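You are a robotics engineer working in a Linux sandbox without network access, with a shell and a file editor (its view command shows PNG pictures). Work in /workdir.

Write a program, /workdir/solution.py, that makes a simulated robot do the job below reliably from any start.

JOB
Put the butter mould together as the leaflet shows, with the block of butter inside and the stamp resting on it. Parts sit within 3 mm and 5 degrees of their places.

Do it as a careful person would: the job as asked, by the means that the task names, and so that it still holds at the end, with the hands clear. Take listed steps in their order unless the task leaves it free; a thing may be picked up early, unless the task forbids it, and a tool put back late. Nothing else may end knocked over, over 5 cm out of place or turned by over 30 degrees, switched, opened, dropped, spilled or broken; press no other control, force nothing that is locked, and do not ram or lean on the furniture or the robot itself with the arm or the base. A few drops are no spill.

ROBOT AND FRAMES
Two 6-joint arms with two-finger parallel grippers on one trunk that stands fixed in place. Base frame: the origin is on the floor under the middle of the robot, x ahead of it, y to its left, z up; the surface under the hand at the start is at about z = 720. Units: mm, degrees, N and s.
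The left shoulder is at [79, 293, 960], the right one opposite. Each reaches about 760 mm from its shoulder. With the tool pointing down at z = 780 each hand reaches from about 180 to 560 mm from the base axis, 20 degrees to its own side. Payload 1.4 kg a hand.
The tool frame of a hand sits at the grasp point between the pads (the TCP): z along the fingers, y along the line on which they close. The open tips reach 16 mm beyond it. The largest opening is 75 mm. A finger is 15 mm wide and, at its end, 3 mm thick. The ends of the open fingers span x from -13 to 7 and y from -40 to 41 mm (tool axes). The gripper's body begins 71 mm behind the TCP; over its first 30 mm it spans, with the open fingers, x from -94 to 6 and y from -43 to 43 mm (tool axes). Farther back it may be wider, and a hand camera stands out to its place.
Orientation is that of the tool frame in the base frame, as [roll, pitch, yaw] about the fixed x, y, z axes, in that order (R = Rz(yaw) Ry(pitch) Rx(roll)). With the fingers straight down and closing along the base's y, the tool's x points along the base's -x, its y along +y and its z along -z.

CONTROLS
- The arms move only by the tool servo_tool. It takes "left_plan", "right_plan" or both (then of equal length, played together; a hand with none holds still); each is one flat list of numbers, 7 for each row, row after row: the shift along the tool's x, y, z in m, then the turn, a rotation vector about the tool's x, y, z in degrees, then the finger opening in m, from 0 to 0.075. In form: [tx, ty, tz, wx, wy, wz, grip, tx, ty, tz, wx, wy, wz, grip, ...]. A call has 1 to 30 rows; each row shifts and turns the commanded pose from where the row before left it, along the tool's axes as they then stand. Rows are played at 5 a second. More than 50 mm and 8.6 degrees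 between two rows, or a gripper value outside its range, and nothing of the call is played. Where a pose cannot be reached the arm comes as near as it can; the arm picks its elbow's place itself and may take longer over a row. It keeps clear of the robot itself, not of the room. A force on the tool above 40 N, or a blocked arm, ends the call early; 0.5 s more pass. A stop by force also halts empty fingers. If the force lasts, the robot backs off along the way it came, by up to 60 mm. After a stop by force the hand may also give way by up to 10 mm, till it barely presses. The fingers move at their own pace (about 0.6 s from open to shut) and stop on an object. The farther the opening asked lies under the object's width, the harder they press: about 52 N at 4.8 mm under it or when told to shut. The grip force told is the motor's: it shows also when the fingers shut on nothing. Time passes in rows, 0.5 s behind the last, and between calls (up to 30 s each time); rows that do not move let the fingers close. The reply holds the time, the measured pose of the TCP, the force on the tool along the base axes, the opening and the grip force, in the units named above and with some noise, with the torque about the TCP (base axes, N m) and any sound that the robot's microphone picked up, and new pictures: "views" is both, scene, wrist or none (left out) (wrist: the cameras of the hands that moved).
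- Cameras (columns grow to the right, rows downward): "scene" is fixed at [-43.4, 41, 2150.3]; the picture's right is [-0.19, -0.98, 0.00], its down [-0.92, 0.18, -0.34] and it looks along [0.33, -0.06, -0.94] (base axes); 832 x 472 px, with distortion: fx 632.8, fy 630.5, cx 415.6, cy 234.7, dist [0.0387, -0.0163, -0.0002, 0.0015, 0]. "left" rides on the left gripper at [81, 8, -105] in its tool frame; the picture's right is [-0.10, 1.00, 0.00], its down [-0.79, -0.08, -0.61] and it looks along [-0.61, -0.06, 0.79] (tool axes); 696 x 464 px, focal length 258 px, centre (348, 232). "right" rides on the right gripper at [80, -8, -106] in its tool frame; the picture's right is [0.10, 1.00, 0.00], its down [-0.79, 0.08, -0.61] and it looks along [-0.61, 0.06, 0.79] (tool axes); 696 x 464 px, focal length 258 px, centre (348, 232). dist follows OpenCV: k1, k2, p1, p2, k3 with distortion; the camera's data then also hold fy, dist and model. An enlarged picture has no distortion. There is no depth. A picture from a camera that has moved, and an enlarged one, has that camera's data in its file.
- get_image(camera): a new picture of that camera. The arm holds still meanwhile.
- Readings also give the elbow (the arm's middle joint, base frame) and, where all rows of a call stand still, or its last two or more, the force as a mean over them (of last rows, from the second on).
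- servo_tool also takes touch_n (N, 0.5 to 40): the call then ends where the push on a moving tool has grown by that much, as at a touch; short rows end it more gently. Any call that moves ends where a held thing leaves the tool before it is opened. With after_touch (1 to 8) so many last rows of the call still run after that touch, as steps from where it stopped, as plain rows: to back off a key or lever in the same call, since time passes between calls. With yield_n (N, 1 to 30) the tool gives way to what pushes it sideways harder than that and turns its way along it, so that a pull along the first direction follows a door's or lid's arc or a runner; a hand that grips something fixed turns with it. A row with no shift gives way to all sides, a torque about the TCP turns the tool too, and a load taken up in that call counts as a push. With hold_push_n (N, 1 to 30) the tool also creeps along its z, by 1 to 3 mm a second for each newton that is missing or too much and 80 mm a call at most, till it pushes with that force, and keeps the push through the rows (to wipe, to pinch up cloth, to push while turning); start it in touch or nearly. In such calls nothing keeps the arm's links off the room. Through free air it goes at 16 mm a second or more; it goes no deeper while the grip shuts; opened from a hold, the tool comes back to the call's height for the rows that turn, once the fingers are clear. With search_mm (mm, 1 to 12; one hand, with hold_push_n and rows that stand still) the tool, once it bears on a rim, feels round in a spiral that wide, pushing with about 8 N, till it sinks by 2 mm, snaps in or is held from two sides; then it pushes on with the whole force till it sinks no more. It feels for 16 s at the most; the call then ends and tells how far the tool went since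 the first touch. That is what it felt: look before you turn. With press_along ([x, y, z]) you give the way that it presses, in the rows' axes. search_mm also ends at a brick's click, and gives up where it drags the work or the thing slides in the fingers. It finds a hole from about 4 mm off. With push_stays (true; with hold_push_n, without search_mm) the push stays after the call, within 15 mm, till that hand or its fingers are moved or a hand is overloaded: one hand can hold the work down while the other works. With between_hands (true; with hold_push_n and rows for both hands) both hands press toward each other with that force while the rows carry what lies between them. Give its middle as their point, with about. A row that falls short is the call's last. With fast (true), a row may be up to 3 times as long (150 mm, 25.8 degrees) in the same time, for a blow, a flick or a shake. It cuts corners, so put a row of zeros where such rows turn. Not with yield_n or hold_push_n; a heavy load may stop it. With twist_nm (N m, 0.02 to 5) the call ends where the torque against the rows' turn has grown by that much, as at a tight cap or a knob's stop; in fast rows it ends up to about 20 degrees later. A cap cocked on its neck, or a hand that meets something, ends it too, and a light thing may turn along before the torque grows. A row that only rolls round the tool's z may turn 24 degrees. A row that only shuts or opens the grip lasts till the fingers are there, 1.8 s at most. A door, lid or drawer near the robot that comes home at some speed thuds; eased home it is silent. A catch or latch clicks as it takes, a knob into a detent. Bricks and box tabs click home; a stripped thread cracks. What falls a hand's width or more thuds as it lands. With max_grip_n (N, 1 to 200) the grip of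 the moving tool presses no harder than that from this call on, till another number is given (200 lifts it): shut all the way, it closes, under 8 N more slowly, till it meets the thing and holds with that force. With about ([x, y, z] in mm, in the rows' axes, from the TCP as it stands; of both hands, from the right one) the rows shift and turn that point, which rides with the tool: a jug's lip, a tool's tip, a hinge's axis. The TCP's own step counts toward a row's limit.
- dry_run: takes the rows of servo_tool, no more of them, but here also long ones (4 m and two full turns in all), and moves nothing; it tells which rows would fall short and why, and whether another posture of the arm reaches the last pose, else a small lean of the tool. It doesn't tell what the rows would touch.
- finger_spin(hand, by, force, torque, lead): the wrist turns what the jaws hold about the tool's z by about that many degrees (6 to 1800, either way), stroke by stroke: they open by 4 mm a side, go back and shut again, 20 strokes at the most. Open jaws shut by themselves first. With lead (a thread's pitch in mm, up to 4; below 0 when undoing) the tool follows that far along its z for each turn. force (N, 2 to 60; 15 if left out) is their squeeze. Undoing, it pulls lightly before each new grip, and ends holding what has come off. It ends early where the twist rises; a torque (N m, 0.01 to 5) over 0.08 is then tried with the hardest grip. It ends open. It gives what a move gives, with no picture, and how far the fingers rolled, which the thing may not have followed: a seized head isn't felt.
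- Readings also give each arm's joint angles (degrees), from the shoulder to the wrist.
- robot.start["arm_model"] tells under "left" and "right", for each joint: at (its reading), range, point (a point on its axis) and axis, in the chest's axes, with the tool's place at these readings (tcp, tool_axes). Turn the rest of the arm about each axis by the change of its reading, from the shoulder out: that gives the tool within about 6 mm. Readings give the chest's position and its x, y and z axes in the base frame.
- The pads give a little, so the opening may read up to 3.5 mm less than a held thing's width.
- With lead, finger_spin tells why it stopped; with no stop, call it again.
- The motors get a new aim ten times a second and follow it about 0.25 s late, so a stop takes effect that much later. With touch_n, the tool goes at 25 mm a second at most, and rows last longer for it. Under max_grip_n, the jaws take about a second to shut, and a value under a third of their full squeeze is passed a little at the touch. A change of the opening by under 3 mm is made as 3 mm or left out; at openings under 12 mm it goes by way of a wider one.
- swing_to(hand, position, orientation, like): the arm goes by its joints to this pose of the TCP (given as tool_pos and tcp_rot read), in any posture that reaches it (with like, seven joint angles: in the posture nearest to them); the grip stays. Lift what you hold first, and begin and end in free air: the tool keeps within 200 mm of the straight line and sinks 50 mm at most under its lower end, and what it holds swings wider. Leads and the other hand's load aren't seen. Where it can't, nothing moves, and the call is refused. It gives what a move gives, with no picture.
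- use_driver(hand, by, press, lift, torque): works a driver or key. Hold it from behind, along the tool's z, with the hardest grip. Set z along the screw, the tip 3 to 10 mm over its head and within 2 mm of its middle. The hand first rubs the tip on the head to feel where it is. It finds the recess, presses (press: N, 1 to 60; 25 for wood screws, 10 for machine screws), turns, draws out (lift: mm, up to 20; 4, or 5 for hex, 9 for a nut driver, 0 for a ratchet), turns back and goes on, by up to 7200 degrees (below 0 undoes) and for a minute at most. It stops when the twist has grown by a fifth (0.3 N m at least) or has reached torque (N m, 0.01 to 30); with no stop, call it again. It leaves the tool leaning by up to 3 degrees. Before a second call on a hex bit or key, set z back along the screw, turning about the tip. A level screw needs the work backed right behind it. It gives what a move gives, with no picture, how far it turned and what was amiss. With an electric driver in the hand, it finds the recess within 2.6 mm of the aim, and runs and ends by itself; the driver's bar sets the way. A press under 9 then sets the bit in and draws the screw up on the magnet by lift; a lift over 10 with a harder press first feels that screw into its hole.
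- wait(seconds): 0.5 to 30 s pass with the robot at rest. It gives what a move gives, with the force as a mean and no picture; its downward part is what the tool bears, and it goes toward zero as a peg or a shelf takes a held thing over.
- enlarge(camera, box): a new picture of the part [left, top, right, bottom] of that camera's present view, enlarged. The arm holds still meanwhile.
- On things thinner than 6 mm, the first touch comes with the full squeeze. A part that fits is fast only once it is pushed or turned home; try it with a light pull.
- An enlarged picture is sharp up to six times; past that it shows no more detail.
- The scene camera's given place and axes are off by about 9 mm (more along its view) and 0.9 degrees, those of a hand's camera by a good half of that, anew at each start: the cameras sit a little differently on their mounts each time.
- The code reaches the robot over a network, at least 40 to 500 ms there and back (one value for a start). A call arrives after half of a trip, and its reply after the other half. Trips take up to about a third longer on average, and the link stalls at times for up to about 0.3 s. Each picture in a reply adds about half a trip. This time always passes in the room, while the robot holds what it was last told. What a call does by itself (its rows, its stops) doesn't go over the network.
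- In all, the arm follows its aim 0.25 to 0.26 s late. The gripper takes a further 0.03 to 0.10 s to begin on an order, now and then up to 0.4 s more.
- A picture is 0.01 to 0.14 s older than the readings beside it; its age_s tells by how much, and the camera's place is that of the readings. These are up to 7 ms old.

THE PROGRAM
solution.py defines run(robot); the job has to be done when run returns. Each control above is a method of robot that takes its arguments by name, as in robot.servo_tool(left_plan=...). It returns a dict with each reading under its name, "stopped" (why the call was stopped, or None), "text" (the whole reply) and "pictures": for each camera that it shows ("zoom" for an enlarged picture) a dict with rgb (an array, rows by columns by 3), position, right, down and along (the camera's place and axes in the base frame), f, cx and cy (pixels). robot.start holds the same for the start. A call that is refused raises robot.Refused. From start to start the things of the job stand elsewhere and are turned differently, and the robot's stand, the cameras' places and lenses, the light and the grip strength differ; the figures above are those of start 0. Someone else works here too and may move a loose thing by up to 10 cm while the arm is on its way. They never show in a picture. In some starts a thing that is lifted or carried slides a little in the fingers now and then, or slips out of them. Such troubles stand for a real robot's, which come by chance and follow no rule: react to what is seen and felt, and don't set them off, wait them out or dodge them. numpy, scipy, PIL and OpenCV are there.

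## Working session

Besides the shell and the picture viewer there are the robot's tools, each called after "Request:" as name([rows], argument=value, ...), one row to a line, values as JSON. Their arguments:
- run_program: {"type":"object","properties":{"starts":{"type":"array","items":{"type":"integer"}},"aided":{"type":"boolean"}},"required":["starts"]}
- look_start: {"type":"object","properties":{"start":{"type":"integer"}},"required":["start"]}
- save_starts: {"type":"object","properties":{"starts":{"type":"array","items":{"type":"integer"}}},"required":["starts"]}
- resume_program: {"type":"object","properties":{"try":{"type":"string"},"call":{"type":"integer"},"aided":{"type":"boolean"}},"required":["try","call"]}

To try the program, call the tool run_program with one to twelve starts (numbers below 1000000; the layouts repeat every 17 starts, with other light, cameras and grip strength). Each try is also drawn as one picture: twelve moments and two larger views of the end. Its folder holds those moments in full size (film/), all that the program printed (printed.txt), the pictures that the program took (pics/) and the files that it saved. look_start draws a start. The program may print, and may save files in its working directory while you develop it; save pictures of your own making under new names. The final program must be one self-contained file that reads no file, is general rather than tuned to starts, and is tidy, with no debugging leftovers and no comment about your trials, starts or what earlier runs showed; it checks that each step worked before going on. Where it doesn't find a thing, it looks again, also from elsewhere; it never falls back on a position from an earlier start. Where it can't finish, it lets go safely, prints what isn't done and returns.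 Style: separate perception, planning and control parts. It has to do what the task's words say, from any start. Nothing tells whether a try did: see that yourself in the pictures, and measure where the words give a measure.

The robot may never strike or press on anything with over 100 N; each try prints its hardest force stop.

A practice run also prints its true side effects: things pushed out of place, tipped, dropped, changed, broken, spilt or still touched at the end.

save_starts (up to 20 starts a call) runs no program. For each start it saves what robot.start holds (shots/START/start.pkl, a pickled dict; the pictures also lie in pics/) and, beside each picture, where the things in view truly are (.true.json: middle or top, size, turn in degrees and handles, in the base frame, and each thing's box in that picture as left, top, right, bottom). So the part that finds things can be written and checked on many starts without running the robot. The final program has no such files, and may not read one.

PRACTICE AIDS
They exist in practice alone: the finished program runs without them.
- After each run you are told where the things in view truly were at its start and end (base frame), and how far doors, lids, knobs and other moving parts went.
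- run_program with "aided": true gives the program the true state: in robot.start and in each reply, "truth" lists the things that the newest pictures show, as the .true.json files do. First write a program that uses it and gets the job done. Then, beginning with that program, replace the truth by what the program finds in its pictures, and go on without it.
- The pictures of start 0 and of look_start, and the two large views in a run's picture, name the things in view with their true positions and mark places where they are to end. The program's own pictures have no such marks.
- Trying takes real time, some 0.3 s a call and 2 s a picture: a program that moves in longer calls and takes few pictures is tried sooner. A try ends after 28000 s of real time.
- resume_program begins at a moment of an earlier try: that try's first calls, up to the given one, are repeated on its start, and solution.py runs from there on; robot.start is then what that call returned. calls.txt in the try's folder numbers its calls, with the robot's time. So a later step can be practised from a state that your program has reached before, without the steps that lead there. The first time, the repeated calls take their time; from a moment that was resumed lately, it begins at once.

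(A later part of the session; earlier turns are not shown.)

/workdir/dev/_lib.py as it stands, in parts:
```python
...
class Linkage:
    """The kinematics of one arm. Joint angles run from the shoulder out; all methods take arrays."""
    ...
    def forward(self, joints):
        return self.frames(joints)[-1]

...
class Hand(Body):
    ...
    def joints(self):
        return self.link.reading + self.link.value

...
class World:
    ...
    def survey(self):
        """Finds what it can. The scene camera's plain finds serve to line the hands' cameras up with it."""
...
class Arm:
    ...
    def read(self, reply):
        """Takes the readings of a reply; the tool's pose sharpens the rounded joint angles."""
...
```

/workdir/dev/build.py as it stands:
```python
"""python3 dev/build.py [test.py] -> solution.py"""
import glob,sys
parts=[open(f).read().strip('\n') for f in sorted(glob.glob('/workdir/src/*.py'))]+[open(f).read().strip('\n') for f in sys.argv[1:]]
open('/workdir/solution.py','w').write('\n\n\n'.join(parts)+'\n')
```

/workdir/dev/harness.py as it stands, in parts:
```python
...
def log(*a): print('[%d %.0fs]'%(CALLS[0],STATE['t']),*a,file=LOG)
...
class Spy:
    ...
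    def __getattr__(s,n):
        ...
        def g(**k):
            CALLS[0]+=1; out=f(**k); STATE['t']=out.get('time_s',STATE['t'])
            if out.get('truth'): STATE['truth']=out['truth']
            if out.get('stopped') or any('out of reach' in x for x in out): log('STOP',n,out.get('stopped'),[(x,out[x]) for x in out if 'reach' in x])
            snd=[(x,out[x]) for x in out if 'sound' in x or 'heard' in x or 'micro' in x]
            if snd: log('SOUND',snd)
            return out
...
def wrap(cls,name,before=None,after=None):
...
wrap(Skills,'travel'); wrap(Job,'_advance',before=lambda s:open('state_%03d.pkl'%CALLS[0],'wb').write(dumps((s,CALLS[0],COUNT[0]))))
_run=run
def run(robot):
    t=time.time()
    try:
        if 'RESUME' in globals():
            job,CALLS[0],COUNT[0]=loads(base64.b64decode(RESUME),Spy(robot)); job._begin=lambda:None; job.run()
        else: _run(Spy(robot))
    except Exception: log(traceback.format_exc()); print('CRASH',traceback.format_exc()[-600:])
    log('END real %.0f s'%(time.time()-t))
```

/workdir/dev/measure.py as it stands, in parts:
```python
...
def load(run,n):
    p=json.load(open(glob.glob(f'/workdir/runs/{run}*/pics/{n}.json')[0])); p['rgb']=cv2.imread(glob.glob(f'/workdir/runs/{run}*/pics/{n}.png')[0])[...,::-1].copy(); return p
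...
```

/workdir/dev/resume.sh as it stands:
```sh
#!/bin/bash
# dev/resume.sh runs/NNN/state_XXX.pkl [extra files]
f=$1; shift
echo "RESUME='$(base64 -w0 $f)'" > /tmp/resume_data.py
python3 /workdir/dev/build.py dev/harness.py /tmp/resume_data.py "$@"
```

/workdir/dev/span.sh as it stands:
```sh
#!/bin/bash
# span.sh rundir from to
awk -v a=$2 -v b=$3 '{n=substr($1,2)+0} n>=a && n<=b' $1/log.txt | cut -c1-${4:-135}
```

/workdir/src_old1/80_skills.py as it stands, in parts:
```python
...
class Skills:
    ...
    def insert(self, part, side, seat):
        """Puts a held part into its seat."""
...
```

View /tmp/m.png

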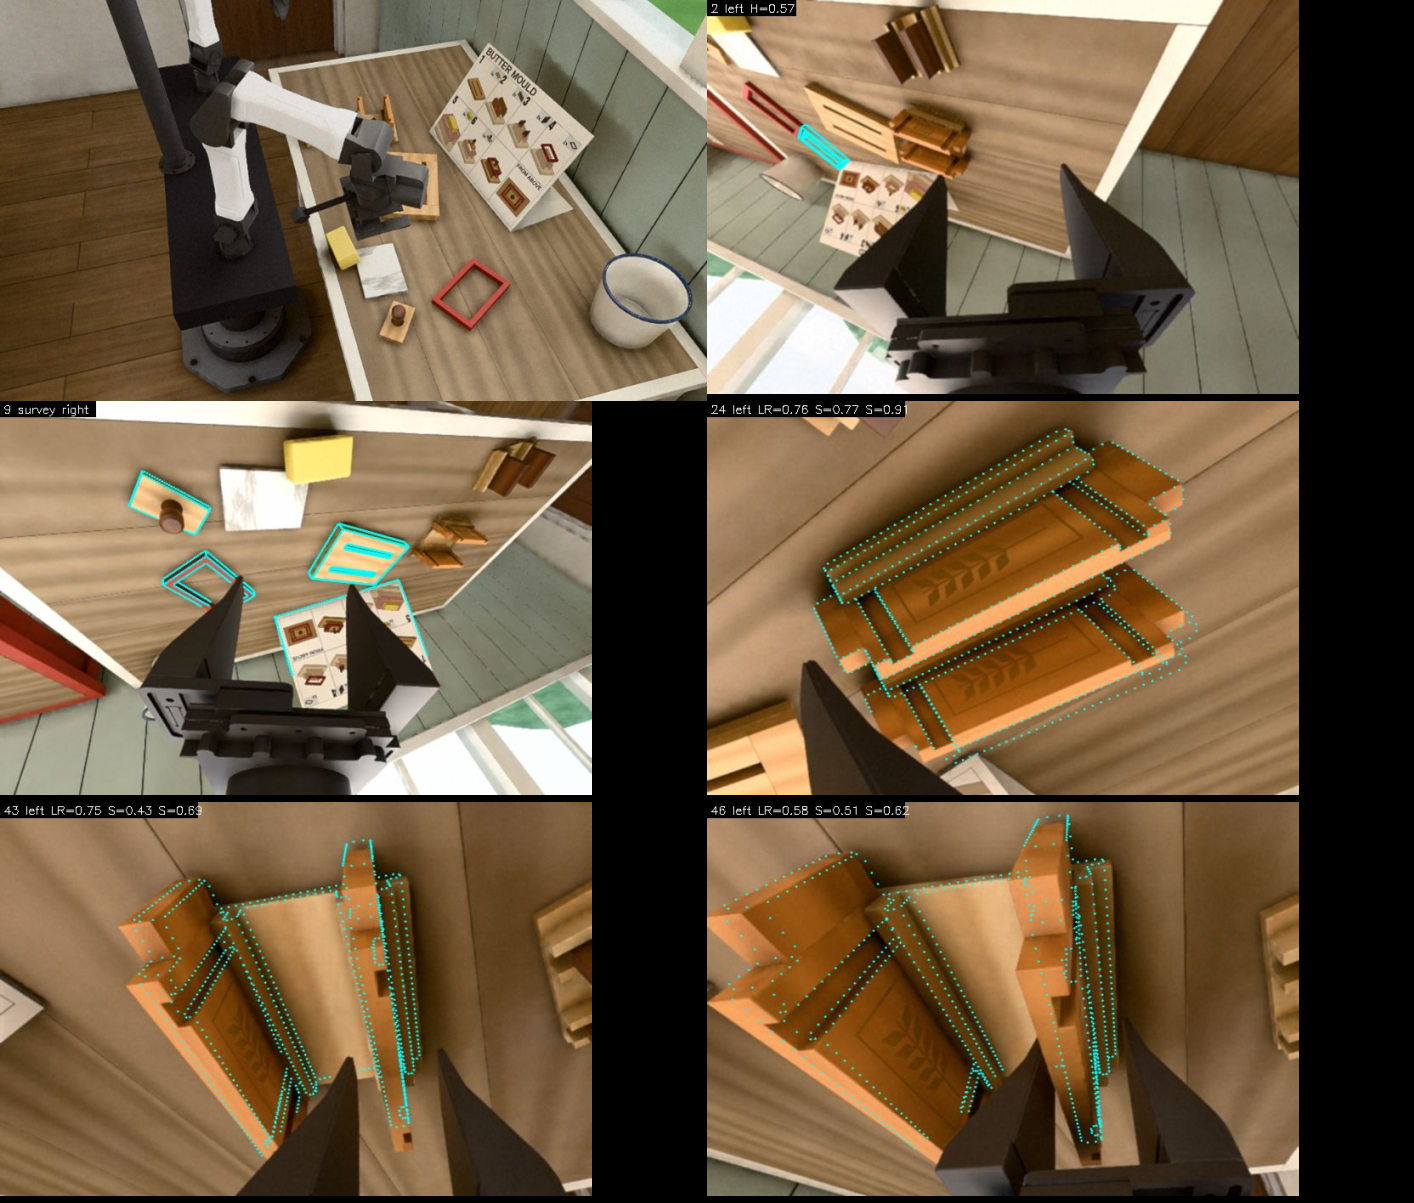

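```bash
cd /workdir && python3 - <<'E'
import glob,json,re
seen={}
for f in glob.glob('shots/*/pics/000_scene.json')+glob.glob('runs/*/pics/000_scene.json'):
    n=int(re.findall(r'(\d+)/pics',f)[0]); j=json.load(open(f)); seen[n]=(j['position'],j['f'])
import pickle
for f in glob.glob('runs/01[23]*/survey.pkl'):
    n=int(re.findall(r'start(\d+)',f)[0]); p=pickle.load(open(f,'rb'))['start']['pictures']['scene']; seen[n]=(p['position'],p['f'])
print('; '.join('%d %s f%.0f'%(n,[round(x) for x in seen[n][0]],seen[n][1]) for n in sorted(seen)))
E
dev/span.sh runs/015_start2 160 250 | grep -v "^.*>.*line_up"
```

```text
0 [-43, 41, 2150] f633; 1 [335, -310, 1763] f449; 2 [327, -40, 1787] f497; 3 [85, -411, 2150] f526; 4 [251, -72, 1797] f539; 5 [232, -218, 1778] f454; 6 [170, -30, 1876] f487; 7 [290, -239, 1742] f437; 8 [234, -326, 1764] f390; 9 [113, -1031, 1766] f633; 10 [-357, 876, 2179] f633; 11 [110, -126, 1824] f517; 12 [74, -347, 1772] f431; 13 [456, 96, 1799] f466; 14 [138, -113, 2118] f633; 15 [351, -318, 1744] f453; 16 [290, -356, 1789] f453; 17 [238, -19, 1868] f518; 18 [314, -106, 1794] f490; 19 [196, 393, 2060] f633; 20 [153, 191, 1865] f450; 21 [30, -240, 2088] f633; 22 [173, -253, 1752] f531; 23 [144, -109, 1867] f514; 24 [275, -76, 1880] f399; 25 [208, -421, 1736] f426; 26 [204, -14, 1886] f633; 27 [12, -416, 2099] f598; 28 [282, 152, 1860] f468; 29 [271, 549, 1544] f574; 30 [445, 49, 1810] f462; 31 [315, -86, 1794] f444; 32 [340, -390, 1720] f471; 33 [150, -49, 1848] f585
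[162 343s]  > _check_seated
[163 343s]    look 64 l B=0.81 S=0.99 S=0.98 B(1,6,0) S<0,0,-0>
[164 343s]    look 65 r B=0.80 S=0.96 S=0.95 B(1,6,0) S<0,0,0>
[164 343s]   REL [ 0.2 -0.  -0.  -0.2  0.   0.1] base [630.8 -23.5] -107.2
[164 343s]  SEATED side board
[164 343s] === PLAN end board left cost 3.8 [ -2.5   0.   54.6   0.  -50.    0. ] SEAT [-52.   0.]
[168 355s]    look 66 l SR=0.88 E=0.92 E=0.96 SR(2,4,0) E(2,4,0)
[170 357s]    look 67 l SR=0.80 E=0.80 E=0.89 SR(2,4,0) E(2,4,0)
[175 366s]    look 68 l SR=0.77 E=0.87 E=0.90 SR(2,5,0) E(2,4,0)
[179 371s]    look 69 l E=0.95 E(3,5,1)
[179 371s]  taken, width 9.0 in hand [-1.2  0.3 -2.   0.3  0.9 -0.2]
[179 371s]  > deliver
[181 375s]    look 70 r B=0.82 S=0.98 S=0.99 E=0.95 B(1,5,0) E<5,6,-2>
[182 375s]    look 71 l B=0.99 S=0.98 S=0.92 E=0.93 B(4,8,0) E<1,0,0>
[182 375s]   REL [ 0.3 -3.4 91.3 -0.  -0.9 -0.2] base [633.9 -20.5] -106.9
[185 385s]    look 72 r B=0.84 S=0.97 S=0.99 E=0.95 B(1,5,-0) E<2,3,-0>
[186 385s]    look 73 l B=1.00 S=0.94 S=0.97 E=0.92 B(1,6,-0) E<-0,1,1>
[186 385s]   REL [-0.5 -2.2 73.3 -7.8 -7.4 -0.4] base [631.2 -23.2] -107.5
[191 394s]    look 74 r B=0.85 S=0.97 S=0.98 E=0.96 B(1,6,-0) E<2,3,0>
[192 394s]    look 75 l B=0.88 S=0.96 S=0.98 E=0.94 B(1,6,-0) E<0,0,1>
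[192 394s]   REL [ 1.7 -3.  68.6 -7.9 -8.3 -0.5] base [631.3 -23.1] -107.5
[192 394s]  > _feel_along
[195 404s]    look 76 r B=0.84 S=0.97 S=0.98 E=0.94 B(1,6,-0) E<3,3,-1>
[196 404s]    look 77 l B=1.00 S=1.00 S=0.97 E=0.75 B(1,6,-0) E<0,-0,0>
[196 404s]   REL [ 9.7  2.2 59.4  0.1 -2.1  0.7] base [631.3 -22.9] -107.5
[196 404s]  > push_home False
[198 407s]    look 78 r B=0.83 S=0.97 S=0.98 E=0.96 B(1,6,-0) E<3,3,-0>
[199 407s]    look 79 l B=1.00 S=0.98 S=0.92 E=0.92 B(1,6,-0) E<2,-0,-0>
[199 407s]   REL [ 9.1  1.  75.5 -0.1 -0.5  0.3] base [631.1 -23.2] -107.5
[201 413s]    look 80 r B=0.85 S=0.97 S=0.99 E=0.98 B(1,6,-0) E<3,3,-1>
[202 413s]    look 81 l B=- S=0.99 S=0.96 E=0.91 B(1,6,-0) E<3,-0,-0>
[202 413s]   REL [ 3.9  3.2 79.1  7.8 -8.2  0.8] base [631. -23.] -107.5
[205 418s]    look 82 r B=0.85 S=0.96 S=0.99 E=0.87 B(1,6,-0) E<2,3,-1>
[206 418s]    look 83 l B=1.00 S=0.99 S=0.93 E=0.81 B(1,6,-0) E<0,0,0>
[206 418s]   REL [ 0.   3.7 69.   8.5 -9.7  0.4] base [631.1 -23. ] -107.5
[208 421s]    look 84 r B=0.87 S=0.96 S=0.99 E=0.83 B(1,6,-0) E<2,3,-0>
[209 421s]    look 85 l B=1.00 S=0.97 S=0.98 E=0.81 B(1,6,-0) E<-0,1,1>
[209 421s]   REL [ 0.8 -0.1 67.1  7.8 -7.9  0.1] base [631.2 -23.2] -107.5
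[215 433s]    look 86 r B=0.82 S=0.97 S=0.99 E=0.70 B(1,6,-0) E<1,1,0>
[216 433s]    look 87 l B=1.00 S=0.99 S=0.96 E=0.89 B(1,6,-0) E<2,-0,-0>
[216 433s]   REL [ 3.   6.3 66.2  7.6 -7.   0.9] base [631.2 -23.1] -107.5
[216 433s]  > _feel_along
[219 444s]    look 88 r B=0.84 S=0.96 S=0.99 E=0.88 B(1,6,-0) E<2,2,-1>
[220 444s]    look 89 l B=1.00 S=0.99 S=0.97 E=0.90 B(1,6,-0) E<2,-1,-1>
[220 444s]   REL [ 9.2  2.  58.  -0.2 -2.   0.3] base [631.2 -23.3] -107.5
[220 444s]  > push_home False
[222 447s]    look 90 r B=0.81 S=0.97 S=0.99 E=0.96 B(1,6,-0) E<3,3,-0>
[223 447s]    look 91 l B=1.00 S=0.97 S=0.98 E=0.90 B(1,6,-0) E<2,-0,-0>
[223 447s]   REL [ 9.4  4.1 75.5  0.1 -1.3  0.7] base [631.1 -23.4] -107.5
[229 464s]    look 92 r B=0.85 S=0.97 S=0.99 E=0.93 B(1,6,-0) E<4,4,-1>
[230 464s]    look 93 l B=0.97 S=1.00 S=0.99 E=0.96 B(3,9,-0) E<2,-0,-0>
[230 464s]   REL [-3.7 -2.8 64.4 -7.9  7.7  0.9] base [632.7 -20.4] -107.1
[236 477s]    look 94 r B=0.86 S=0.96 S=0.99 E=0.87 B(1,6,-0) E<2,3,-1>
[237 477s]    look 95 l B=1.00 S=0.99 S=0.99 E=0.94 B(2,7,-0) E<2,0,-1>
[237 477s]   REL [-2.8 -3.3 62.8 -8.   8.1  0.5] base [632.3 -21.9] -107.1
[241 485s]    look 96 r B=0.82 S=0.96 S=0.99 E=0.88 B(1,6,-0) E<1,2,-1>
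[242 485s]    look 97 l B=1.00 S=0.97 S=0.97 E=0.88 B(2,7,-0) E<1,-0,-1>
[242 485s]   REL [-1.5 -3.3 68.8 -8.1  7.9  0.4] base [632.1 -21.9] -107.2
[242 485s]  > _feel_along
[245 499s]    look 98 r B=0.84 S=0.97 S=0.98 E=0.95 B(1,6,0) E<3,3,-2>
[246 499s]    look 99 l B=1.00 S=0.99 S=0.94 E=0.95 B(1,6,-0) E<2,-1,-1>
[246 499s]   REL [13.   1.3 57.8 -0.2 -1.8  0.2] base [631.3 -23.3] -107.5
[246 499s]  > push_home False
[248 502s]    look 100 r B=0.81 S=0.97 S=0.99 E=0.97 B(1,6,0) E<3,4,-1>
[249 502s]    look 101 l B=1.00 S=0.99 S=0.98 E=0.89 B(1,6,0) E<2,0,-1>
[249 502s]   REL [12.8  1.  77.5 -0.2 -2.1  0.4] base [631.1 -23.4] -107.5
```

```bash
cd /workdir && python3 - <<'E'
import cv2
a=cv2.imread('runs/015_start9/film.png')[600:]; b=cv2.imread('runs/015_start2/film.png')[600:]
import numpy as np
cv2.imwrite('/tmp/m.png',np.vstack([a,b]))
E
```

```text
(no output)
```

View /tmp/m.png

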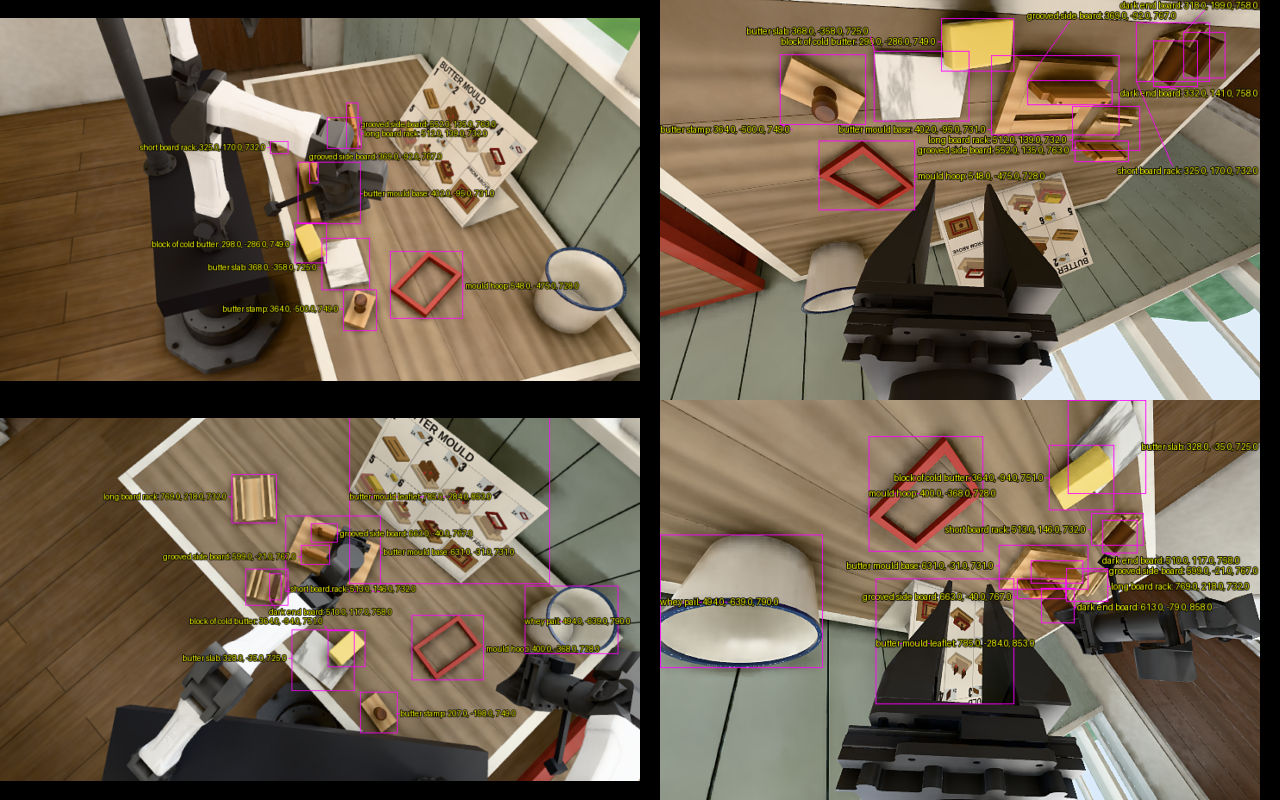

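```bash
cd /workdir && for s in 3 5 6; do echo "-- $s"; grep -A4 "> deliver" runs/015_start$s/log.txt | grep -v "deliver\|^--\|_line_up\|let_go\|MISHAP\|rise" | sed 's/B=.* \([A-Za-z]*=[-0-9.]*\) B(/\1 B(/' | cut -c1-90; done; dev/span.sh runs/015_start5 195 207;  dev/span.sh runs/015_start5 249 284 | sed 's/B=.* \([A-Za-z]*=[-0-9.]*\) B(/\1 B(/'
```

```text
-- 3
[30 49s]    look 18 r S=0.98 B(-0,-2,-0) S<1,1,0>
[31 49s]    look 19 l S=0.83 B(0,-3,-0) S<-1,1,0>
[31 49s]   REL [ 8.9 -1.  33.4 -1.4 -0.7 -0.3] base [487.2  47.3] 172.8
[88 151s]    look 42 r S=0.90 B(-0,-2,-0) S<1,2,-0>
[89 151s]    look 43 l S=0.93 B(-0,-2,-0) S<-1,0,0>
[89 151s]   REL [-3.5 -1.6 35.3  1.   0.1 -0.5] base [486.7  47.9] 172.9
[136 238s]    look 60 r E=0.91 B(-1,-2,-0) E<1,2,-0>
[137 238s]    look 61 l E=0.89 B(-0,-1,-0) E<0,-0,1>
[137 238s]   REL [-4.3 -1.4 92.  -0.2 -0.1 -1. ] base [486.6  48.6] 172.9
[204 357s]    look 90 r E=0.97 B(-0,-1,-0) E<2,3,-1>
[205 357s]    look 91 l E=0.90 B(-0,-1,-0) E<0,-2,-0>
[205 357s]   REL [-1.2 -2.1 92.8 -0.9  0.3 -0.6] base [486.5  48.9] 172.9
[260 458s] STOP servo_tool stopped in row 5 (right hand): the held thing left the tool; th
[282 494s] STOP servo_tool stopped in row 5 (right hand): the held thing left the tool; th
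[304 531s]    look 139 l H=0.98 B(1,-1,0) H<1,-2,-1>
[305 531s]    look 140 r H=0.78 B(2,-2,0) H<-0,1,-0>
[305 531s]   REL [ 2.7  6.5 38.8  1.5 -0.8 -1. ] base [488.6  47.6] 173.3
[339 597s] STOP servo_tool stopped in row 2 (right hand): the held thing left the tool; th
[364 647s]    look 164 r Bu=0.77 B(1,-1,-0) Bu<2,3,-1>
[365 647s]    look 165 l Bu=0.78 B(1,-1,-0) Bu<2,-1,-3>
[365 647s]   REL [-4.4 -0.  83.4  1.7  2.2  0.2] base [487.9  49.3] 173.1
-- 5
[29 48s]    look 18 r S=0.93 B(6,-1,0) S<1,2,-0>
[30 48s]    look 19 l S=0.81 B(6,-1,0) S<0,1,0>
[30 48s]   REL [-2.4  0.6 39.2  0.7  0.5 -0.2] base [439.9 124.1] -170.3
[74 126s]    look 36 r S=0.97 B(7,-2,0) S<-0,1,0>
[75 126s]    look 37 l S=0.82 B(7,-1,0) S<-0,1,0>
[75 126s]   REL [-0.5  3.  39.2 -0.   0.  -1.3] base [440.6 123.8] -170.3
[107 181s]    look 50 r E=0.91 B(6,-1,0) E<-0,1,1>
[108 181s]    look 51 l E=0.72 B(7,-1,0) E<-0,1,1>
[108 181s]   REL [ 0.9 -0.2 89.4  0.9 -0.5 -1. ] base [440.6 124.3] -170.3
[145 239s]    look 68 r E=0.98 B(6,-1,0) E<1,1,0>
[146 239s]    look 69 l E=0.84 B(6,-1,0) E<1,-0,1>
[146 239s]   REL [-3.9  1.6 91.9  0.1  0.6 -1.7] base [439.8 124. ] -170.3
[209 357s]    look 96 l H=0.92 B(7,0,0) H<2,-1,-1>
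[210 357s]    look 97 r H=0.71 B(8,1,0) H<1,0,-0>
[210 357s]   REL [ 2.7  3.3 44.9  0.8 -0.4 -0.4] base [441.8 126. ] -169.4
[267 483s]    look 114 r Bu=0.88 B(8,2,0) Bu<1,2,-1>
[268 483s]    look 115 l Bu=0.77 B(8,2,0) Bu<1,0,1>
[268 483s]   REL [-4.8  0.9 87.8 -0.3  0.2  0.4] base [442.  127.3] -170.0
[302 537s]    look 131 l St=0.70 B(8,1,0) St<1,-0,2>
[303 537s]    look 132 r St=0.80 B(8,1,0) St<1,1,2>
[303 537s]   REL [ 2.6  0.  50.1 -0.4 -1.1  0.1] base [441.7 125.8] -170.0
-- 6
[31 56s]    look 18 r S=0.99 B(-1,-2,-0) S<-0,-0,1>
[32 56s]    look 19 l S=0.95 B(-1,-2,0) S<-0,0,1>
[32 56s]   REL [ 4.5 -3.  28.6 -1.1 -1.2  1.3] base [441.9  56.2] 149.0
[89 179s]    look 39 l LR=0.92 S=0.98 LR(-2,-1,-0) S(-2,-1,-0)
[89 179s] === PLAN side board left cost 0.5 [ -4.   -0.3  60.4   3.  -10.   -0.3] SEAT [ -
[93 189s]    look 40 l LR=0.87 S=0.99 LR(-3,-2,-0) S(-2,-2,-0)
[104 208s]    look 44 r S=0.94 B(-1,-2,0) S<1,-0,-0>
[105 208s]    look 45 l S=0.97 B(-1,-1,0) S<1,-0,-0>
[105 208s]   REL [-3.9 -2.8 38.9  0.6  0.6  0.5] base [441.5  56.6] 149.1
[143 273s]    look 60 r E=0.99 B(-1,-1,0) E<1,2,-0>
[144 273s]    look 61 l E=0.89 B(-1,-1,0) E<0,1,0>
[144 273s]   REL [-2.3  4.1 90.3  0.7 -0.   0.4] base [441.8  56.5] 149.1
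[197 369s]    look 86 r E=1.00 B(-1,-1,0) E<3,4,-2>
[198 369s]    look 87 l E=0.95 B(-1,-1,0) E<1,0,-0>
[198 369s]   REL [-3.8 20.9 90.8  3.8  1.4 -1.1] base [441.8  57. ] 149.2
[281 531s]    look 118 l H=1.00 B(-1,-4,0) H<1,-1,-1>
[282 531s]    look 119 r H=0.91 B(-2,-4,0) H<0,0,-1>
[282 531s]   REL [-2.4 -3.7 45.3 -0.   0.2  0.6] base [441.4  54.1] 149.1
[378 718s]    look 156 l Bu=1.00 B(-2,-4,0) Bu<-1,2,2>
[379 718s]    look 157 r Bu=0.87 B(-2,-3,-0) Bu<0,-0,-1>
[379 718s]   REL [ 4.5  3.6 78.4  1.8 -0.1 -0. ] base [440.8  54.6] 148.9
[430 813s]    look 174 l St=0.73 B(-2,-3,-0) St<1,-1,1>
[431 813s]    look 175 r St=0.64 B(-2,-3,-0) St<1,0,2>
[431 813s]   REL [ 3.1  5.9 37.2  2.1 -0.9  0.3] base [440.5  54.8] 148.9
[481 918s]    look 191 l LR=0.92 LR(-1,-0,0)
[481 918s] === PLAN None
[198 339s]    look 92 r H=0.96 H(7,-1,-0)
[200 341s]    look 93 r H=0.96 H(8,0,-1)
[203 346s]    look 94 r H=0.89 H(9,1,-1)
[207 352s]    look 95 r H=0.79 H(11,1,0)
[207 352s]  taken, width 10.8 in hand [ 0.1  7.1 -6.1  1.5  0.2  0.1]
[207 352s]  > deliver
[252 454s]    look 110 l Bu=1.00 Bu<-1,1,1>
[254 456s]    look 111 l Bu=1.00 Bu<-1,1,1>
[261 471s]    look 112 l Bu=0.91 Bu<-1,1,1>
[265 478s]    look 113 l Bu=0.90 Bu<-0,1,4>
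[265 478s]  taken, width 46.2 in hand [-1.6 -0.3 -3.5 -0.2  1.1 -0. ]
[265 478s]  > deliver
[267 483s]    look 114 r Bu=0.88 B(8,2,0) Bu<1,2,-1>
[268 483s]    look 115 l Bu=0.77 B(8,2,0) Bu<1,0,1>
[268 483s]   REL [-4.8  0.9 87.8 -0.3  0.2  0.4] base [442.  127.3] -170.0
[268 483s]  > _line_up
[271 489s]    look 116 r Bu=0.97 B(8,2,0) Bu<0,1,0>
[272 489s]    look 117 l Bu=0.81 B(8,2,0) Bu<0,1,1>
[272 489s]   REL [-0.2 -0.3 70.5 -0.1  0.1 -0. ] base [441.8 127.3] -170.0
[275 494s]    look 118 r Bu=0.93 B(8,2,0) Bu<0,1,1>
[276 494s]    look 119 l Bu=0.80 B(8,2,0) Bu<0,1,0>
[276 494s]   REL [-0.1 -0.2 63.5 -0.2  0.1 -0.1] base [441.8 127.3] -170.0
[276 494s]  > _feel_along
[278 498s]    look 120 r Bu=1.00 B(8,2,0) Bu<-0,-1,1>
[279 498s]    look 121 l Bu=0.78 B(8,2,0) Bu<0,0,1>
[279 498s]   REL [-0.1  0.3 27.7  0.3 -0.1  0.1] base [441.7 127.2] -170.0
[279 498s]  > push_home True
[279 498s]  > let_go
[282 504s]  > _check_seated
[283 504s]    look 122 r Bu=0.97 B(8,2,0) Bu<0,0,0>
[284 504s]    look 123 l Bu=0.62 B(8,2,0) Bu<-0,1,0>
[284 504s]   REL [-0.3  0.6  0.   0.  -0.  -0.3] base [441.6 127.3] -169.9
[284 504s]  SEATED butter
[284 504s] === PLAN stamp right cost 1.0 [ -5.4  -1.4  51.7   3.9 -29.8  14.7] SEAT [0. 0.]
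```

```bash
cd /workdir && cat > dev/ed.py <<'E'
def sub(f,a,b,n=1):
    f=f if '/' in f else __import__('glob').glob('/workdir/src/%s*'%f)[0]
    s=open(f).read(); assert s.count(a)>=1,(f,a); assert n==0 or s.count(a)==1,('many',f,a); open(f,'w').write(s.replace(a,b))
def cut(f,a,b,new):
    """replace from a up to (not including) b"""
    f=f if '/' in f else __import__('glob').glob('/workdir/src/%s*'%f)[0]
    s=open(f).read(); i=s.index(a); j=s.index(b,i) if b else len(s); open(f,'w').write(s[:i]+new+s[j:])
E
python3 - <<'E'
import sys; sys.path.insert(0,'/workdir/dev'); from ed import *
sub('dev/harness.py',"_run=run\n","""MOVES=[]
def before_follow(s,path,speed=30.0,free=True,**k): MOVES.append(dict(side=s.side,path=np.array(path),speed=speed,free=free,q0=s.joints.copy(),aim0=s.aim.copy(),droop=s.droop.copy(),dir0=s.direction.copy()))
def after_follow(s,r,*a,**k): MOVES[-1].update(call=CALLS[0],q=s.joints.copy(),aim=s.aim.copy(),dir=s.direction.copy(),done=r,force=s.reply[s.side+'_contact_force'],torque=s.reply[s.side+'_ft_torque'],width=s.width,by=[f.name for f in traceback.extract_stack() if f.name not in('g','_follow','after_follow')][-2:])
wrap(Arm,'follow',before=before_follow,after=after_follow)
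class Enough(BaseException): pass
_run=run
""")
sub('dev/harness.py',"            CALLS[0]+=1;","            if CALLS[0]>=globals().get('MAXCALLS',700): raise Enough()\n            CALLS[0]+=1;")
sub('dev/harness.py',"    except Exception: log(","    except Enough: print('ENOUGH')\n    except Exception: log(")
sub('dev/harness.py',"    log('END real","    pickle.dump(MOVES,open('moves.pkl','wb')); log('END real")
E
echo "MAXCALLS=248" > /tmp/cap.py; dev/resume.sh runs/015_start2/state_164.pkl /tmp/cap.py
```

```text
(no output)
```

Request:
resume_program(try="015_start2", call=164, aided=true)

```text
start 2: the program ran to its end; ended at 343 s after 0 calls; force stops 0; side effects: none; picture: runs/016_start2/film.png
truly, at the start (base frame, mm): butter mould base middle [629.0, -29.0, 731.0], turned -108.0 degrees; grooved side board middle [780.0, 175.0, 763.0], turned -167.0 degrees; dark end board middle [510.0, 117.0, 758.0], turned -97.0 degrees; grooved side board middle [762.0, 253.0, 763.0], turned -167.0 degrees; dark end board middle [517.0, 177.0, 758.0], turned -97.0 degrees; mould hoop middle [400.0, -368.0, 728.0], turned 131.0 degrees; block of cold butter middle [364.0, -94.0, 751.0], turned -41.0 degrees; butter stamp middle [207.0, -198.0, 749.0], turned -137.0 degrees; butter slab middle [328.0, -35.0, 725.0], turned -122.0 degrees; short board rack middle [513.0, 147.0, 732.0], turned -7.0 degrees
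truly, at the end (base frame, mm): butter mould base middle [630.0, -29.0, 731.0], turned -108.0 degrees; grooved side board middle [661.0, -40.0, 767.0], turned -108.0 degrees; dark end board middle [510.0, 117.0, 758.0], turned -97.0 degrees; grooved side board middle [598.0, -19.0, 767.0], turned 72.0 degrees; dark end board middle [517.0, 177.0, 758.0], turned -97.0 degrees; mould hoop middle [400.0, -368.0, 728.0], turned 131.0 degrees; block of cold butter middle [364.0, -94.0, 751.0], turned -41.0 degrees; butter stamp middle [207.0, -198.0, 749.0], turned -137.0 degrees; butter mould leaflet middle [785.0, -284.0, 853.0], turned -126.0 degrees; short board rack middle [513.0, 147.0, 732.0], turned -7.0 degrees; butter slab middle [328.0, -35.0, 725.0], turned -122.0 degrees; long board rack middle [769.0, 218.0, 732.0], turned -168.0 degrees
CRASH if before: before(self,*a,**k)
               ~~~~~~^^^^^^^^^^^^^
  File "solution.py", line 2045, in <lambda>
    wrap(Skills,'travel'); wrap(Job,'_advance',before=lambda s:open('state_%03d.pkl'%CALLS[0],'wb').write(dumps((s,CALLS[0],COUNT[0]))))
                                                                                                          ~~~~~^^^^^^^^^^^^^^^^^^^^^^^
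  File "solution.py", line 2012, in dumps
    b=io.BytesIO(); P(b,4).dump(obj); return zlib.compress(b.getvalue(),1)
                    ~~~~~~~~~~~^^^^^
AttributeError: Can't get local object 'run.<locals>.<lambda>'
```

```bash
cd /workdir && sed -i 's/job._begin=lambda:None;/Job._begin=lambda s:None;/' dev/harness.py && dev/resume.sh runs/015_start2/state_164.pkl /tmp/cap.py
```

```text
(no output)
```

Request:
resume_program(try="015_start2", call=164, aided=true)

```text
start 2: the program ran to its end; ended at 505 s after 84 calls; force stops 0; side effects: bm end1 is still touched; picture: runs/017_start2/film.png
truly, at the start (base frame, mm): butter mould base middle [629.0, -29.0, 731.0], turned -108.0 degrees; grooved side board middle [780.0, 175.0, 763.0], turned -167.0 degrees; dark end board middle [510.0, 117.0, 758.0], turned -97.0 degrees; grooved side board middle [762.0, 253.0, 763.0], turned -167.0 degrees; dark end board middle [517.0, 177.0, 758.0], turned -97.0 degrees; mould hoop middle [400.0, -368.0, 728.0], turned 131.0 degrees; block of cold butter middle [364.0, -94.0, 751.0], turned -41.0 degrees; butter stamp middle [207.0, -198.0, 749.0], turned -137.0 degrees; butter slab middle [328.0, -35.0, 725.0], turned -122.0 degrees; short board rack middle [513.0, 147.0, 732.0], turned -7.0 degrees
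truly, at the end (base frame, mm): butter mould base middle [630.0, -29.0, 731.0], turned -108.0 degrees; grooved side board middle [661.0, -40.0, 767.0], turned -108.0 degrees; dark end board middle [510.0, 117.0, 758.0], turned -97.0 degrees; grooved side board middle [598.0, -20.0, 767.0], turned 72.0 degrees; dark end board middle [650.0, 16.0, 863.0], turned -107.0 degrees; mould hoop middle [400.0, -368.0, 728.0], turned 131.0 degrees; block of cold butter middle [364.0, -94.0, 751.0], turned -41.0 degrees; butter stamp middle [207.0, -198.0, 749.0], turned -137.0 degrees; short board rack middle [513.0, 147.0, 732.0], turned -7.0 degrees; long board rack middle [769.0, 218.0, 732.0], turned -168.0 degrees; butter mould leaflet middle [785.0, -284.0, 853.0], turned -126.0 degrees; butter slab middle [328.0, -35.0, 725.0], turned -122.0 degrees; whey pail middle [494.0, -639.0, 790.0], turned -131.0 degrees
ENOUGH
```

```bash
cd /workdir; cat > dev/moves.py <<'E'
import sys,pickle; sys.path.insert(0,'/workdir/dev')
from offline import *
M=pickle.load(open(sys.argv[1]+'/moves.pkl','rb')); lo,hi=(int(x) for x in sys.argv[2:4]) if len(sys.argv)>2 else (0,9999)
f=lambda a,p='%5.1f':' '.join(p%x for x in a)
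for m in M:
    if 'q' not in m or not lo<=m['call']<=hi: continue
    L=Linkage(m['side']); t=m['path'][-1]; e=(L.forward(m['q'])-L.forward(t))[:3,3]
    print(m['call'],m['by'][-1][:7].ljust(7),'F' if m['free'] else 'c','err',f(m['q']-t),'|xyz',f(e),'|dir',''.join('-0+'[int(d)+1] for d in m['dir']),'|aim-q',f(m['aim']-m['q']),'|dr',f(m['droop']))
E
python3 dev/moves.py runs/017_start2; grep "REL\|push_home\|SEATED" runs/017_start2/log.txt | cut -c1-70
```

```text
165 travel  F err   0.4  -0.5  -1.0  -0.7   0.0   0.3 |xyz   6.3  -1.7   5.5 |dir --++++ |aim-q  -0.7  -1.6   1.8   0.3   0.4   0.6 |dr  -0.1   0.5   0.3   1.4   0.4  -0.1
167 travel  F err   0.6   0.8   1.1  -0.4   0.0   0.1 |xyz  -8.2  -2.2 -10.8 |dir +++-++ |aim-q   0.1   1.2   0.6  -1.1   0.8   0.7 |dr  -0.3  -0.3  -0.6   0.6   0.0  -0.1
169 _glide  F err  -0.4  -0.1  -0.3   0.4  -0.4  -0.3 |xyz   1.6   1.6   1.5 |dir -+---- |aim-q  -0.4   1.4  -1.2  -1.5  -0.6  -0.5 |dr   0.3   0.5   0.4   0.2   0.1   0.0
171 _settle F err   0.2   0.0   0.1  -0.2   0.3   0.0 |xyz  -0.6  -0.5  -0.4 |dir +++-+- |aim-q   0.1   1.3   0.7  -1.1   0.6  -0.6 |dr   0.1   0.4   0.3   0.4  -0.1  -0.1
172 _glide  c err   0.0  -0.2  -0.1   0.2   0.1   0.2 |xyz   0.5  -0.2   1.6 |dir -+---- |aim-q  -0.6   1.5  -1.3  -1.5  -1.0  -0.8 |dr   0.1   0.4   0.3   0.3   0.0  -0.1
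176 _glide  c err  -0.1  -0.4  -0.4   0.1  -0.1  -0.0 |xyz   3.4  -0.5   5.5 |dir ---+-- |aim-q  -0.2  -1.7  -1.0   0.5  -0.2  -0.5 |dr   0.1   0.4   0.3   0.3   0.0  -0.1
178 travel  F err   0.3  -0.6   0.7  -0.6  -0.1   0.4 |xyz  -1.7  -3.6   3.2 |dir ++-+-- |aim-q  -0.0   1.9  -2.1   1.2  -0.1  -1.0 |dr   0.1   0.4   0.3   0.3   0.0  -0.1
181 _settle F err  -0.5   0.7  -0.7   0.6  -0.3  -0.3 |xyz   2.2   4.0  -4.6 |dir -++--+ |aim-q  -0.4   1.2   0.8  -1.3  -0.5   0.8 |dr   0.4  -0.2   1.0  -0.3   0.0   0.2
182 _settle F err  -0.0   0.2  -0.5   0.7   0.3  -0.1 |xyz   0.7   1.2  -0.4 |dir +++-++ |aim-q   0.4   1.2   1.2  -1.8   0.8   0.8 |dr   0.1   0.3   0.4   0.2  -0.3   0.0
185 _settle F err  -0.0  -0.3  -0.0   0.3  -0.0   0.0 |xyz   0.0   0.2   2.5 |dir +++--+ |aim-q   0.4   1.5   1.0  -1.7  -0.5   0.7 |dr   0.0   0.4   0.2   0.5  -0.3   0.0
186 _settle F err   0.1  -0.3   0.6  -0.7  -0.0   0.1 |xyz  -0.9  -0.8   0.7 |dir +++--+ |aim-q   0.3   1.6   0.3  -0.9  -0.5   0.7 |dr   0.0   0.3   0.2   0.6  -0.3   0.0
187 _settle F err  -0.2  -0.0  -0.3   0.3  -0.0   0.1 |xyz   1.7   1.6   1.7 |dir -++--+ |aim-q  -0.2   1.5   1.1  -1.6  -0.5   0.7 |dr   0.0   0.3   0.4   0.4  -0.3   0.0
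188 _settle F err   0.1   0.0   0.2  -0.2  -0.0   0.1 |xyz  -0.9  -1.2  -1.0 |dir +++--+ |aim-q   0.3   1.4   0.7  -1.2  -0.5   0.6 |dr   0.0   0.3   0.3   0.5  -0.3   0.0
189 _settle F err  -0.2   0.2  -0.3   0.3  -0.0   0.1 |xyz   0.9   2.0  -1.3 |dir -++--+ |aim-q  -0.3   1.2   1.1  -1.7  -0.5   0.7 |dr   0.0   0.3   0.3   0.4  -0.3   0.0
193 _glide  c err  -0.0  -1.0   0.1  -1.6   0.2  -0.0 |xyz   6.1  -2.3  15.1 |dir ++-+++ |aim-q   0.4   2.4  -1.4   1.9   1.0   0.8 |dr   0.0   0.3   0.2   0.5  -0.3   0.0
196 _glide  c err   0.1   0.6  -0.8   0.0   0.4   0.1 |xyz   1.7  -1.1  -1.1 |dir +--+++ |aim-q   0.3  -2.6  -0.6   0.4   0.6   0.7 |dr   0.0   0.3   0.2   0.5  -0.3   0.0
199 _settle F err   0.2   0.1   0.6  -0.8   0.2  -0.1 |xyz  -1.3  -0.6  -3.1 |dir +++-+- |aim-q   0.2   1.3   0.3  -0.7   0.9  -0.7 |dr   0.0   0.3   0.2   0.5  -0.3   0.0
200 _settle F err  -0.2   0.1  -0.1   0.2  -0.3  -0.1 |xyz   0.7   1.5  -0.7 |dir -++--- |aim-q  -0.4   1.2   0.5  -1.0  -0.4  -0.7 |dr   0.2   0.4   0.7  -0.1  -0.1  -0.1
203 _settle F err  -0.2  -0.3   0.4  -0.1  -0.2   0.1 |xyz   0.4   2.3   0.8 |dir -++--+ |aim-q  -0.3   1.6   0.1  -0.8  -0.3   0.8 |dr   0.2   0.4   0.7   0.0  -0.1  -0.1
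204 _settle F err   0.1  -0.3   0.3  -0.1   0.4   0.3 |xyz  -0.6   0.3   1.7 |dir +++-++ |aim-q   0.2   1.7   0.1  -0.8   0.6   0.6 |dr   0.2   0.3   0.8  -0.0  -0.1  -0.1
205 _settle F err  -0.3   0.1  -0.9   0.7  -0.2  -0.1 |xyz   2.8   1.1   3.8 |dir -++--- |aim-q  -0.3   1.4   1.1  -1.5  -0.5  -0.6 |dr   0.2   0.2   0.9  -0.0  -0.1  -0.1
206 _settle F err   0.1   0.1   0.1  -0.1   0.5  -0.1 |xyz  -0.3   0.5  -0.6 |dir +++-+- |aim-q   0.1   1.4   0.4  -1.0   0.5  -0.6 |dr   0.2   0.3   0.6   0.2  -0.1  -0.1
209 _settle F err   0.1  -0.2   0.3   0.2  -0.0  -0.1 |xyz  -1.7  -0.3  -0.5 |dir +++--- |aim-q   0.2   1.6   0.2  -1.2  -0.7  -0.6 |dr   0.2   0.3   0.6   0.1  -0.1  -0.1
210 _settle F err  -0.2  -0.2  -0.3   0.2  -0.3  -0.2 |xyz   1.8   1.0   3.3 |dir -++--- |aim-q  -0.4   1.7   0.7  -1.3  -0.4  -0.5 |dr   0.2   0.2   0.7   0.2  -0.1  -0.1
211 _settle F err   0.1  -0.2  -0.3   0.4   0.2   0.0 |xyz   0.2  -0.7   3.2 |dir +++-++ |aim-q   0.2   1.7   0.8  -1.5   0.8   0.8 |dr   0.2   0.2   0.6   0.2  -0.1  -0.1
212 _settle F err  -0.2  -0.2   0.2  -0.2  -0.2   0.1 |xyz   0.9   1.6   0.8 |dir -++--+ |aim-q  -0.4   1.7   0.4  -1.1  -0.5   0.7 |dr   0.2   0.1   0.5   0.3  -0.1  -0.1
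213 _settle F err   0.1  -0.1   0.2  -0.3   0.4   0.2 |xyz  -0.1  -0.2   1.3 |dir +++-++ |aim-q   0.2   1.8   0.3  -0.9   0.6   0.6 |dr   0.2   0.1   0.6   0.3  -0.1  -0.1
217 _glide  c err  -0.0  -0.8  -0.3  -1.3   0.3   0.1 |xyz   6.2  -2.4  14.6 |dir ++-+++ |aim-q   0.3   2.5  -1.5   1.9   0.7   0.8 |dr   0.2   0.0   0.6   0.2  -0.1  -0.1
220 _glide  c err   0.0   0.0   0.6  -0.7   0.1  -0.0 |xyz  -0.1   0.4  -3.0 |dir +--+++ |aim-q   0.3  -1.8  -2.4   1.4   0.6   0.8 |dr   0.2   0.0   0.6   0.2  -0.1  -0.1
224 _settle F err  -0.3  -1.0   0.7  -0.2  -0.1   0.0 |xyz   1.0   2.3   6.9 |dir --+--+ |aim-q  -0.3  -0.7  -0.2  -0.9  -0.6   0.8 |dr   0.2   0.0   0.6   0.2  -0.1  -0.1
225 _settle F err   0.2   0.0   0.1   0.1   0.5   0.1 |xyz  -0.9  -0.6  -0.8 |dir +-+-++ |aim-q   0.3  -1.7  -0.1  -1.0   0.7   0.7 |dr  -0.0   0.0   1.2   0.1  -0.3  -0.1
228 _settle F err  -0.1  -1.1   0.4  -0.3   0.0  -0.2 |xyz   1.9   0.8   9.7 |dir --+--- |aim-q  -0.3  -0.7  -0.5  -0.7  -0.6  -0.5 |dr  -0.0   0.0   1.2   0.1  -0.3  -0.1
229 _settle F err   0.2  -0.6  -2.5   0.9   0.0   0.1 |xyz   3.6  -4.7  21.2 |dir +-+--+ |aim-q   0.2  -1.2   2.3  -1.8  -0.6   0.7 |dr  -0.0   0.0   1.3  -0.0  -0.3  -0.1
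230 _settle F err  -0.1  -0.5  -0.7   0.5  -0.0   0.2 |xyz   1.7   0.3   9.6 |dir --+--+ |aim-q  -0.3  -1.2   1.1  -1.7  -0.5   0.6 |dr  -0.0   0.0   0.7   0.3  -0.3  -0.1
231 _settle F err   0.2  -0.1  -0.1   0.2  -0.1  -0.1 |xyz  -1.4  -2.1   1.2 |dir +-+--- |aim-q   0.3  -1.6   0.7  -1.6  -0.5  -0.6 |dr  -0.0   0.0   0.5   0.4  -0.3  -0.1
232 _settle F err  -0.1   0.5  -0.5   0.2  -0.1  -0.1 |xyz   0.4   1.0  -2.7 |dir --+--- |aim-q  -0.3  -2.2   1.1  -1.6  -0.5  -0.6 |dr  -0.0   0.0   0.4   0.5  -0.3  -0.1
235 _settle F err   0.1  -0.1   2.0  -1.4   0.2   0.1 |xyz  -1.6   0.5  -9.2 |dir --+--- |aim-q  -0.4  -1.6  -1.3  -0.0  -0.8  -0.6 |dr  -0.0   0.0   0.3   0.6  -0.3  -0.1
236 _settle F err   0.0  -0.2   0.5  -0.3   0.1   0.1 |xyz  -0.4   0.3  -1.2 |dir --+--- |aim-q  -0.4  -1.5  -0.3  -0.8  -0.7  -0.6 |dr  -0.0  -0.1   0.9   0.2  -0.3  -0.1
241 _glide  c err   0.0  -0.2  -0.7  -1.9   0.0  -0.3 |xyz   8.1  -4.1  12.5 |dir +++-++ |aim-q   0.5   2.0   0.8   1.0   1.1   1.1 |dr  -0.0  -0.1   1.0   0.1  -0.3  -0.1
244 _glide  c err   0.2   0.6  -0.7   0.0   0.5   0.3 |xyz   1.3  -1.3  -1.1 |dir +--+++ |aim-q   0.3  -2.2  -1.4   0.8   0.6   0.8 |dr  -0.0  -0.1   1.0   0.1  -0.3  -0.1
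248 _settle F err   0.1  -1.7   1.7  -2.1   0.2  -0.2 |xyz   3.7  -3.0  12.7 |dir ++--+- |aim-q   0.3   3.5  -3.8   1.1   0.9  -0.5 |dr  -0.0  -0.1   1.0   0.1  -0.3  -0.1
[180 370s]   REL [-1.6 -3.8 92.1 -0.2 -0.5 -0.3] base [631.5 -24.2] -1
[184 380s]   REL [ 0.8 -0.7 75.1 -7.8 -7.6 -0.3] base [631.4 -24. ] -1
[191 391s]   REL [ 1.1 -3.9 66.7 -8.1 -7.7 -0.4] base [631.5 -24. ] -1
[195 402s]   REL [10.3  1.3 58.6 -0.2 -0.8 -1.1] base [631.3 -23.9] -1
[195 402s]  > push_home False
[198 405s]   REL [11.8  0.5 81.9  0.  -0.8 -1.1] base [631.3 -24.1] -1
[202 414s]   REL [ 1.5  1.1 74.4  7.9 -9.5  0.3] base [633.5 -21.9] -1
[208 424s]   REL [ 1.2  7.5 68.3  8.4 -8.1  1.2] base [631.4 -24.3] -1
[215 436s]   REL [ 1.8  2.4 69.6  8.  -8.3  0.8] base [631.5 -24.4] -1
[219 447s]   REL [ 8.5  1.4 59.6  0.6 -1.9  1.3] base [631.6 -24.1] -1
[219 447s]  > push_home False
[222 450s]   REL [ 8.3 -0.  76.  -0.3 -0.6  0.1] base [631.5 -24.1] -1
[227 460s]   REL [-2.3 -2.9 75.2 -7.7  7.7  1. ] base [632.8 -22. ] -1
[234 472s]   REL [-2.1 -5.  65.2 -7.9  8.3  0.6] base [632.6 -20.7] -1
[238 478s]   REL [-2.9 -3.2 68.1 -7.9  7.9  0.8] base [631.6 -23.6] -1
[243 493s]   REL [16.2  2.2 59.  -0.3 -3.6 -0.2] base [632.6 -22.7] -1
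[243 493s]  > push_home False
[246 496s]   REL [15.9  0.7 78.9 -0.3 -2.   0. ] base [631.2 -24.1] -1
```

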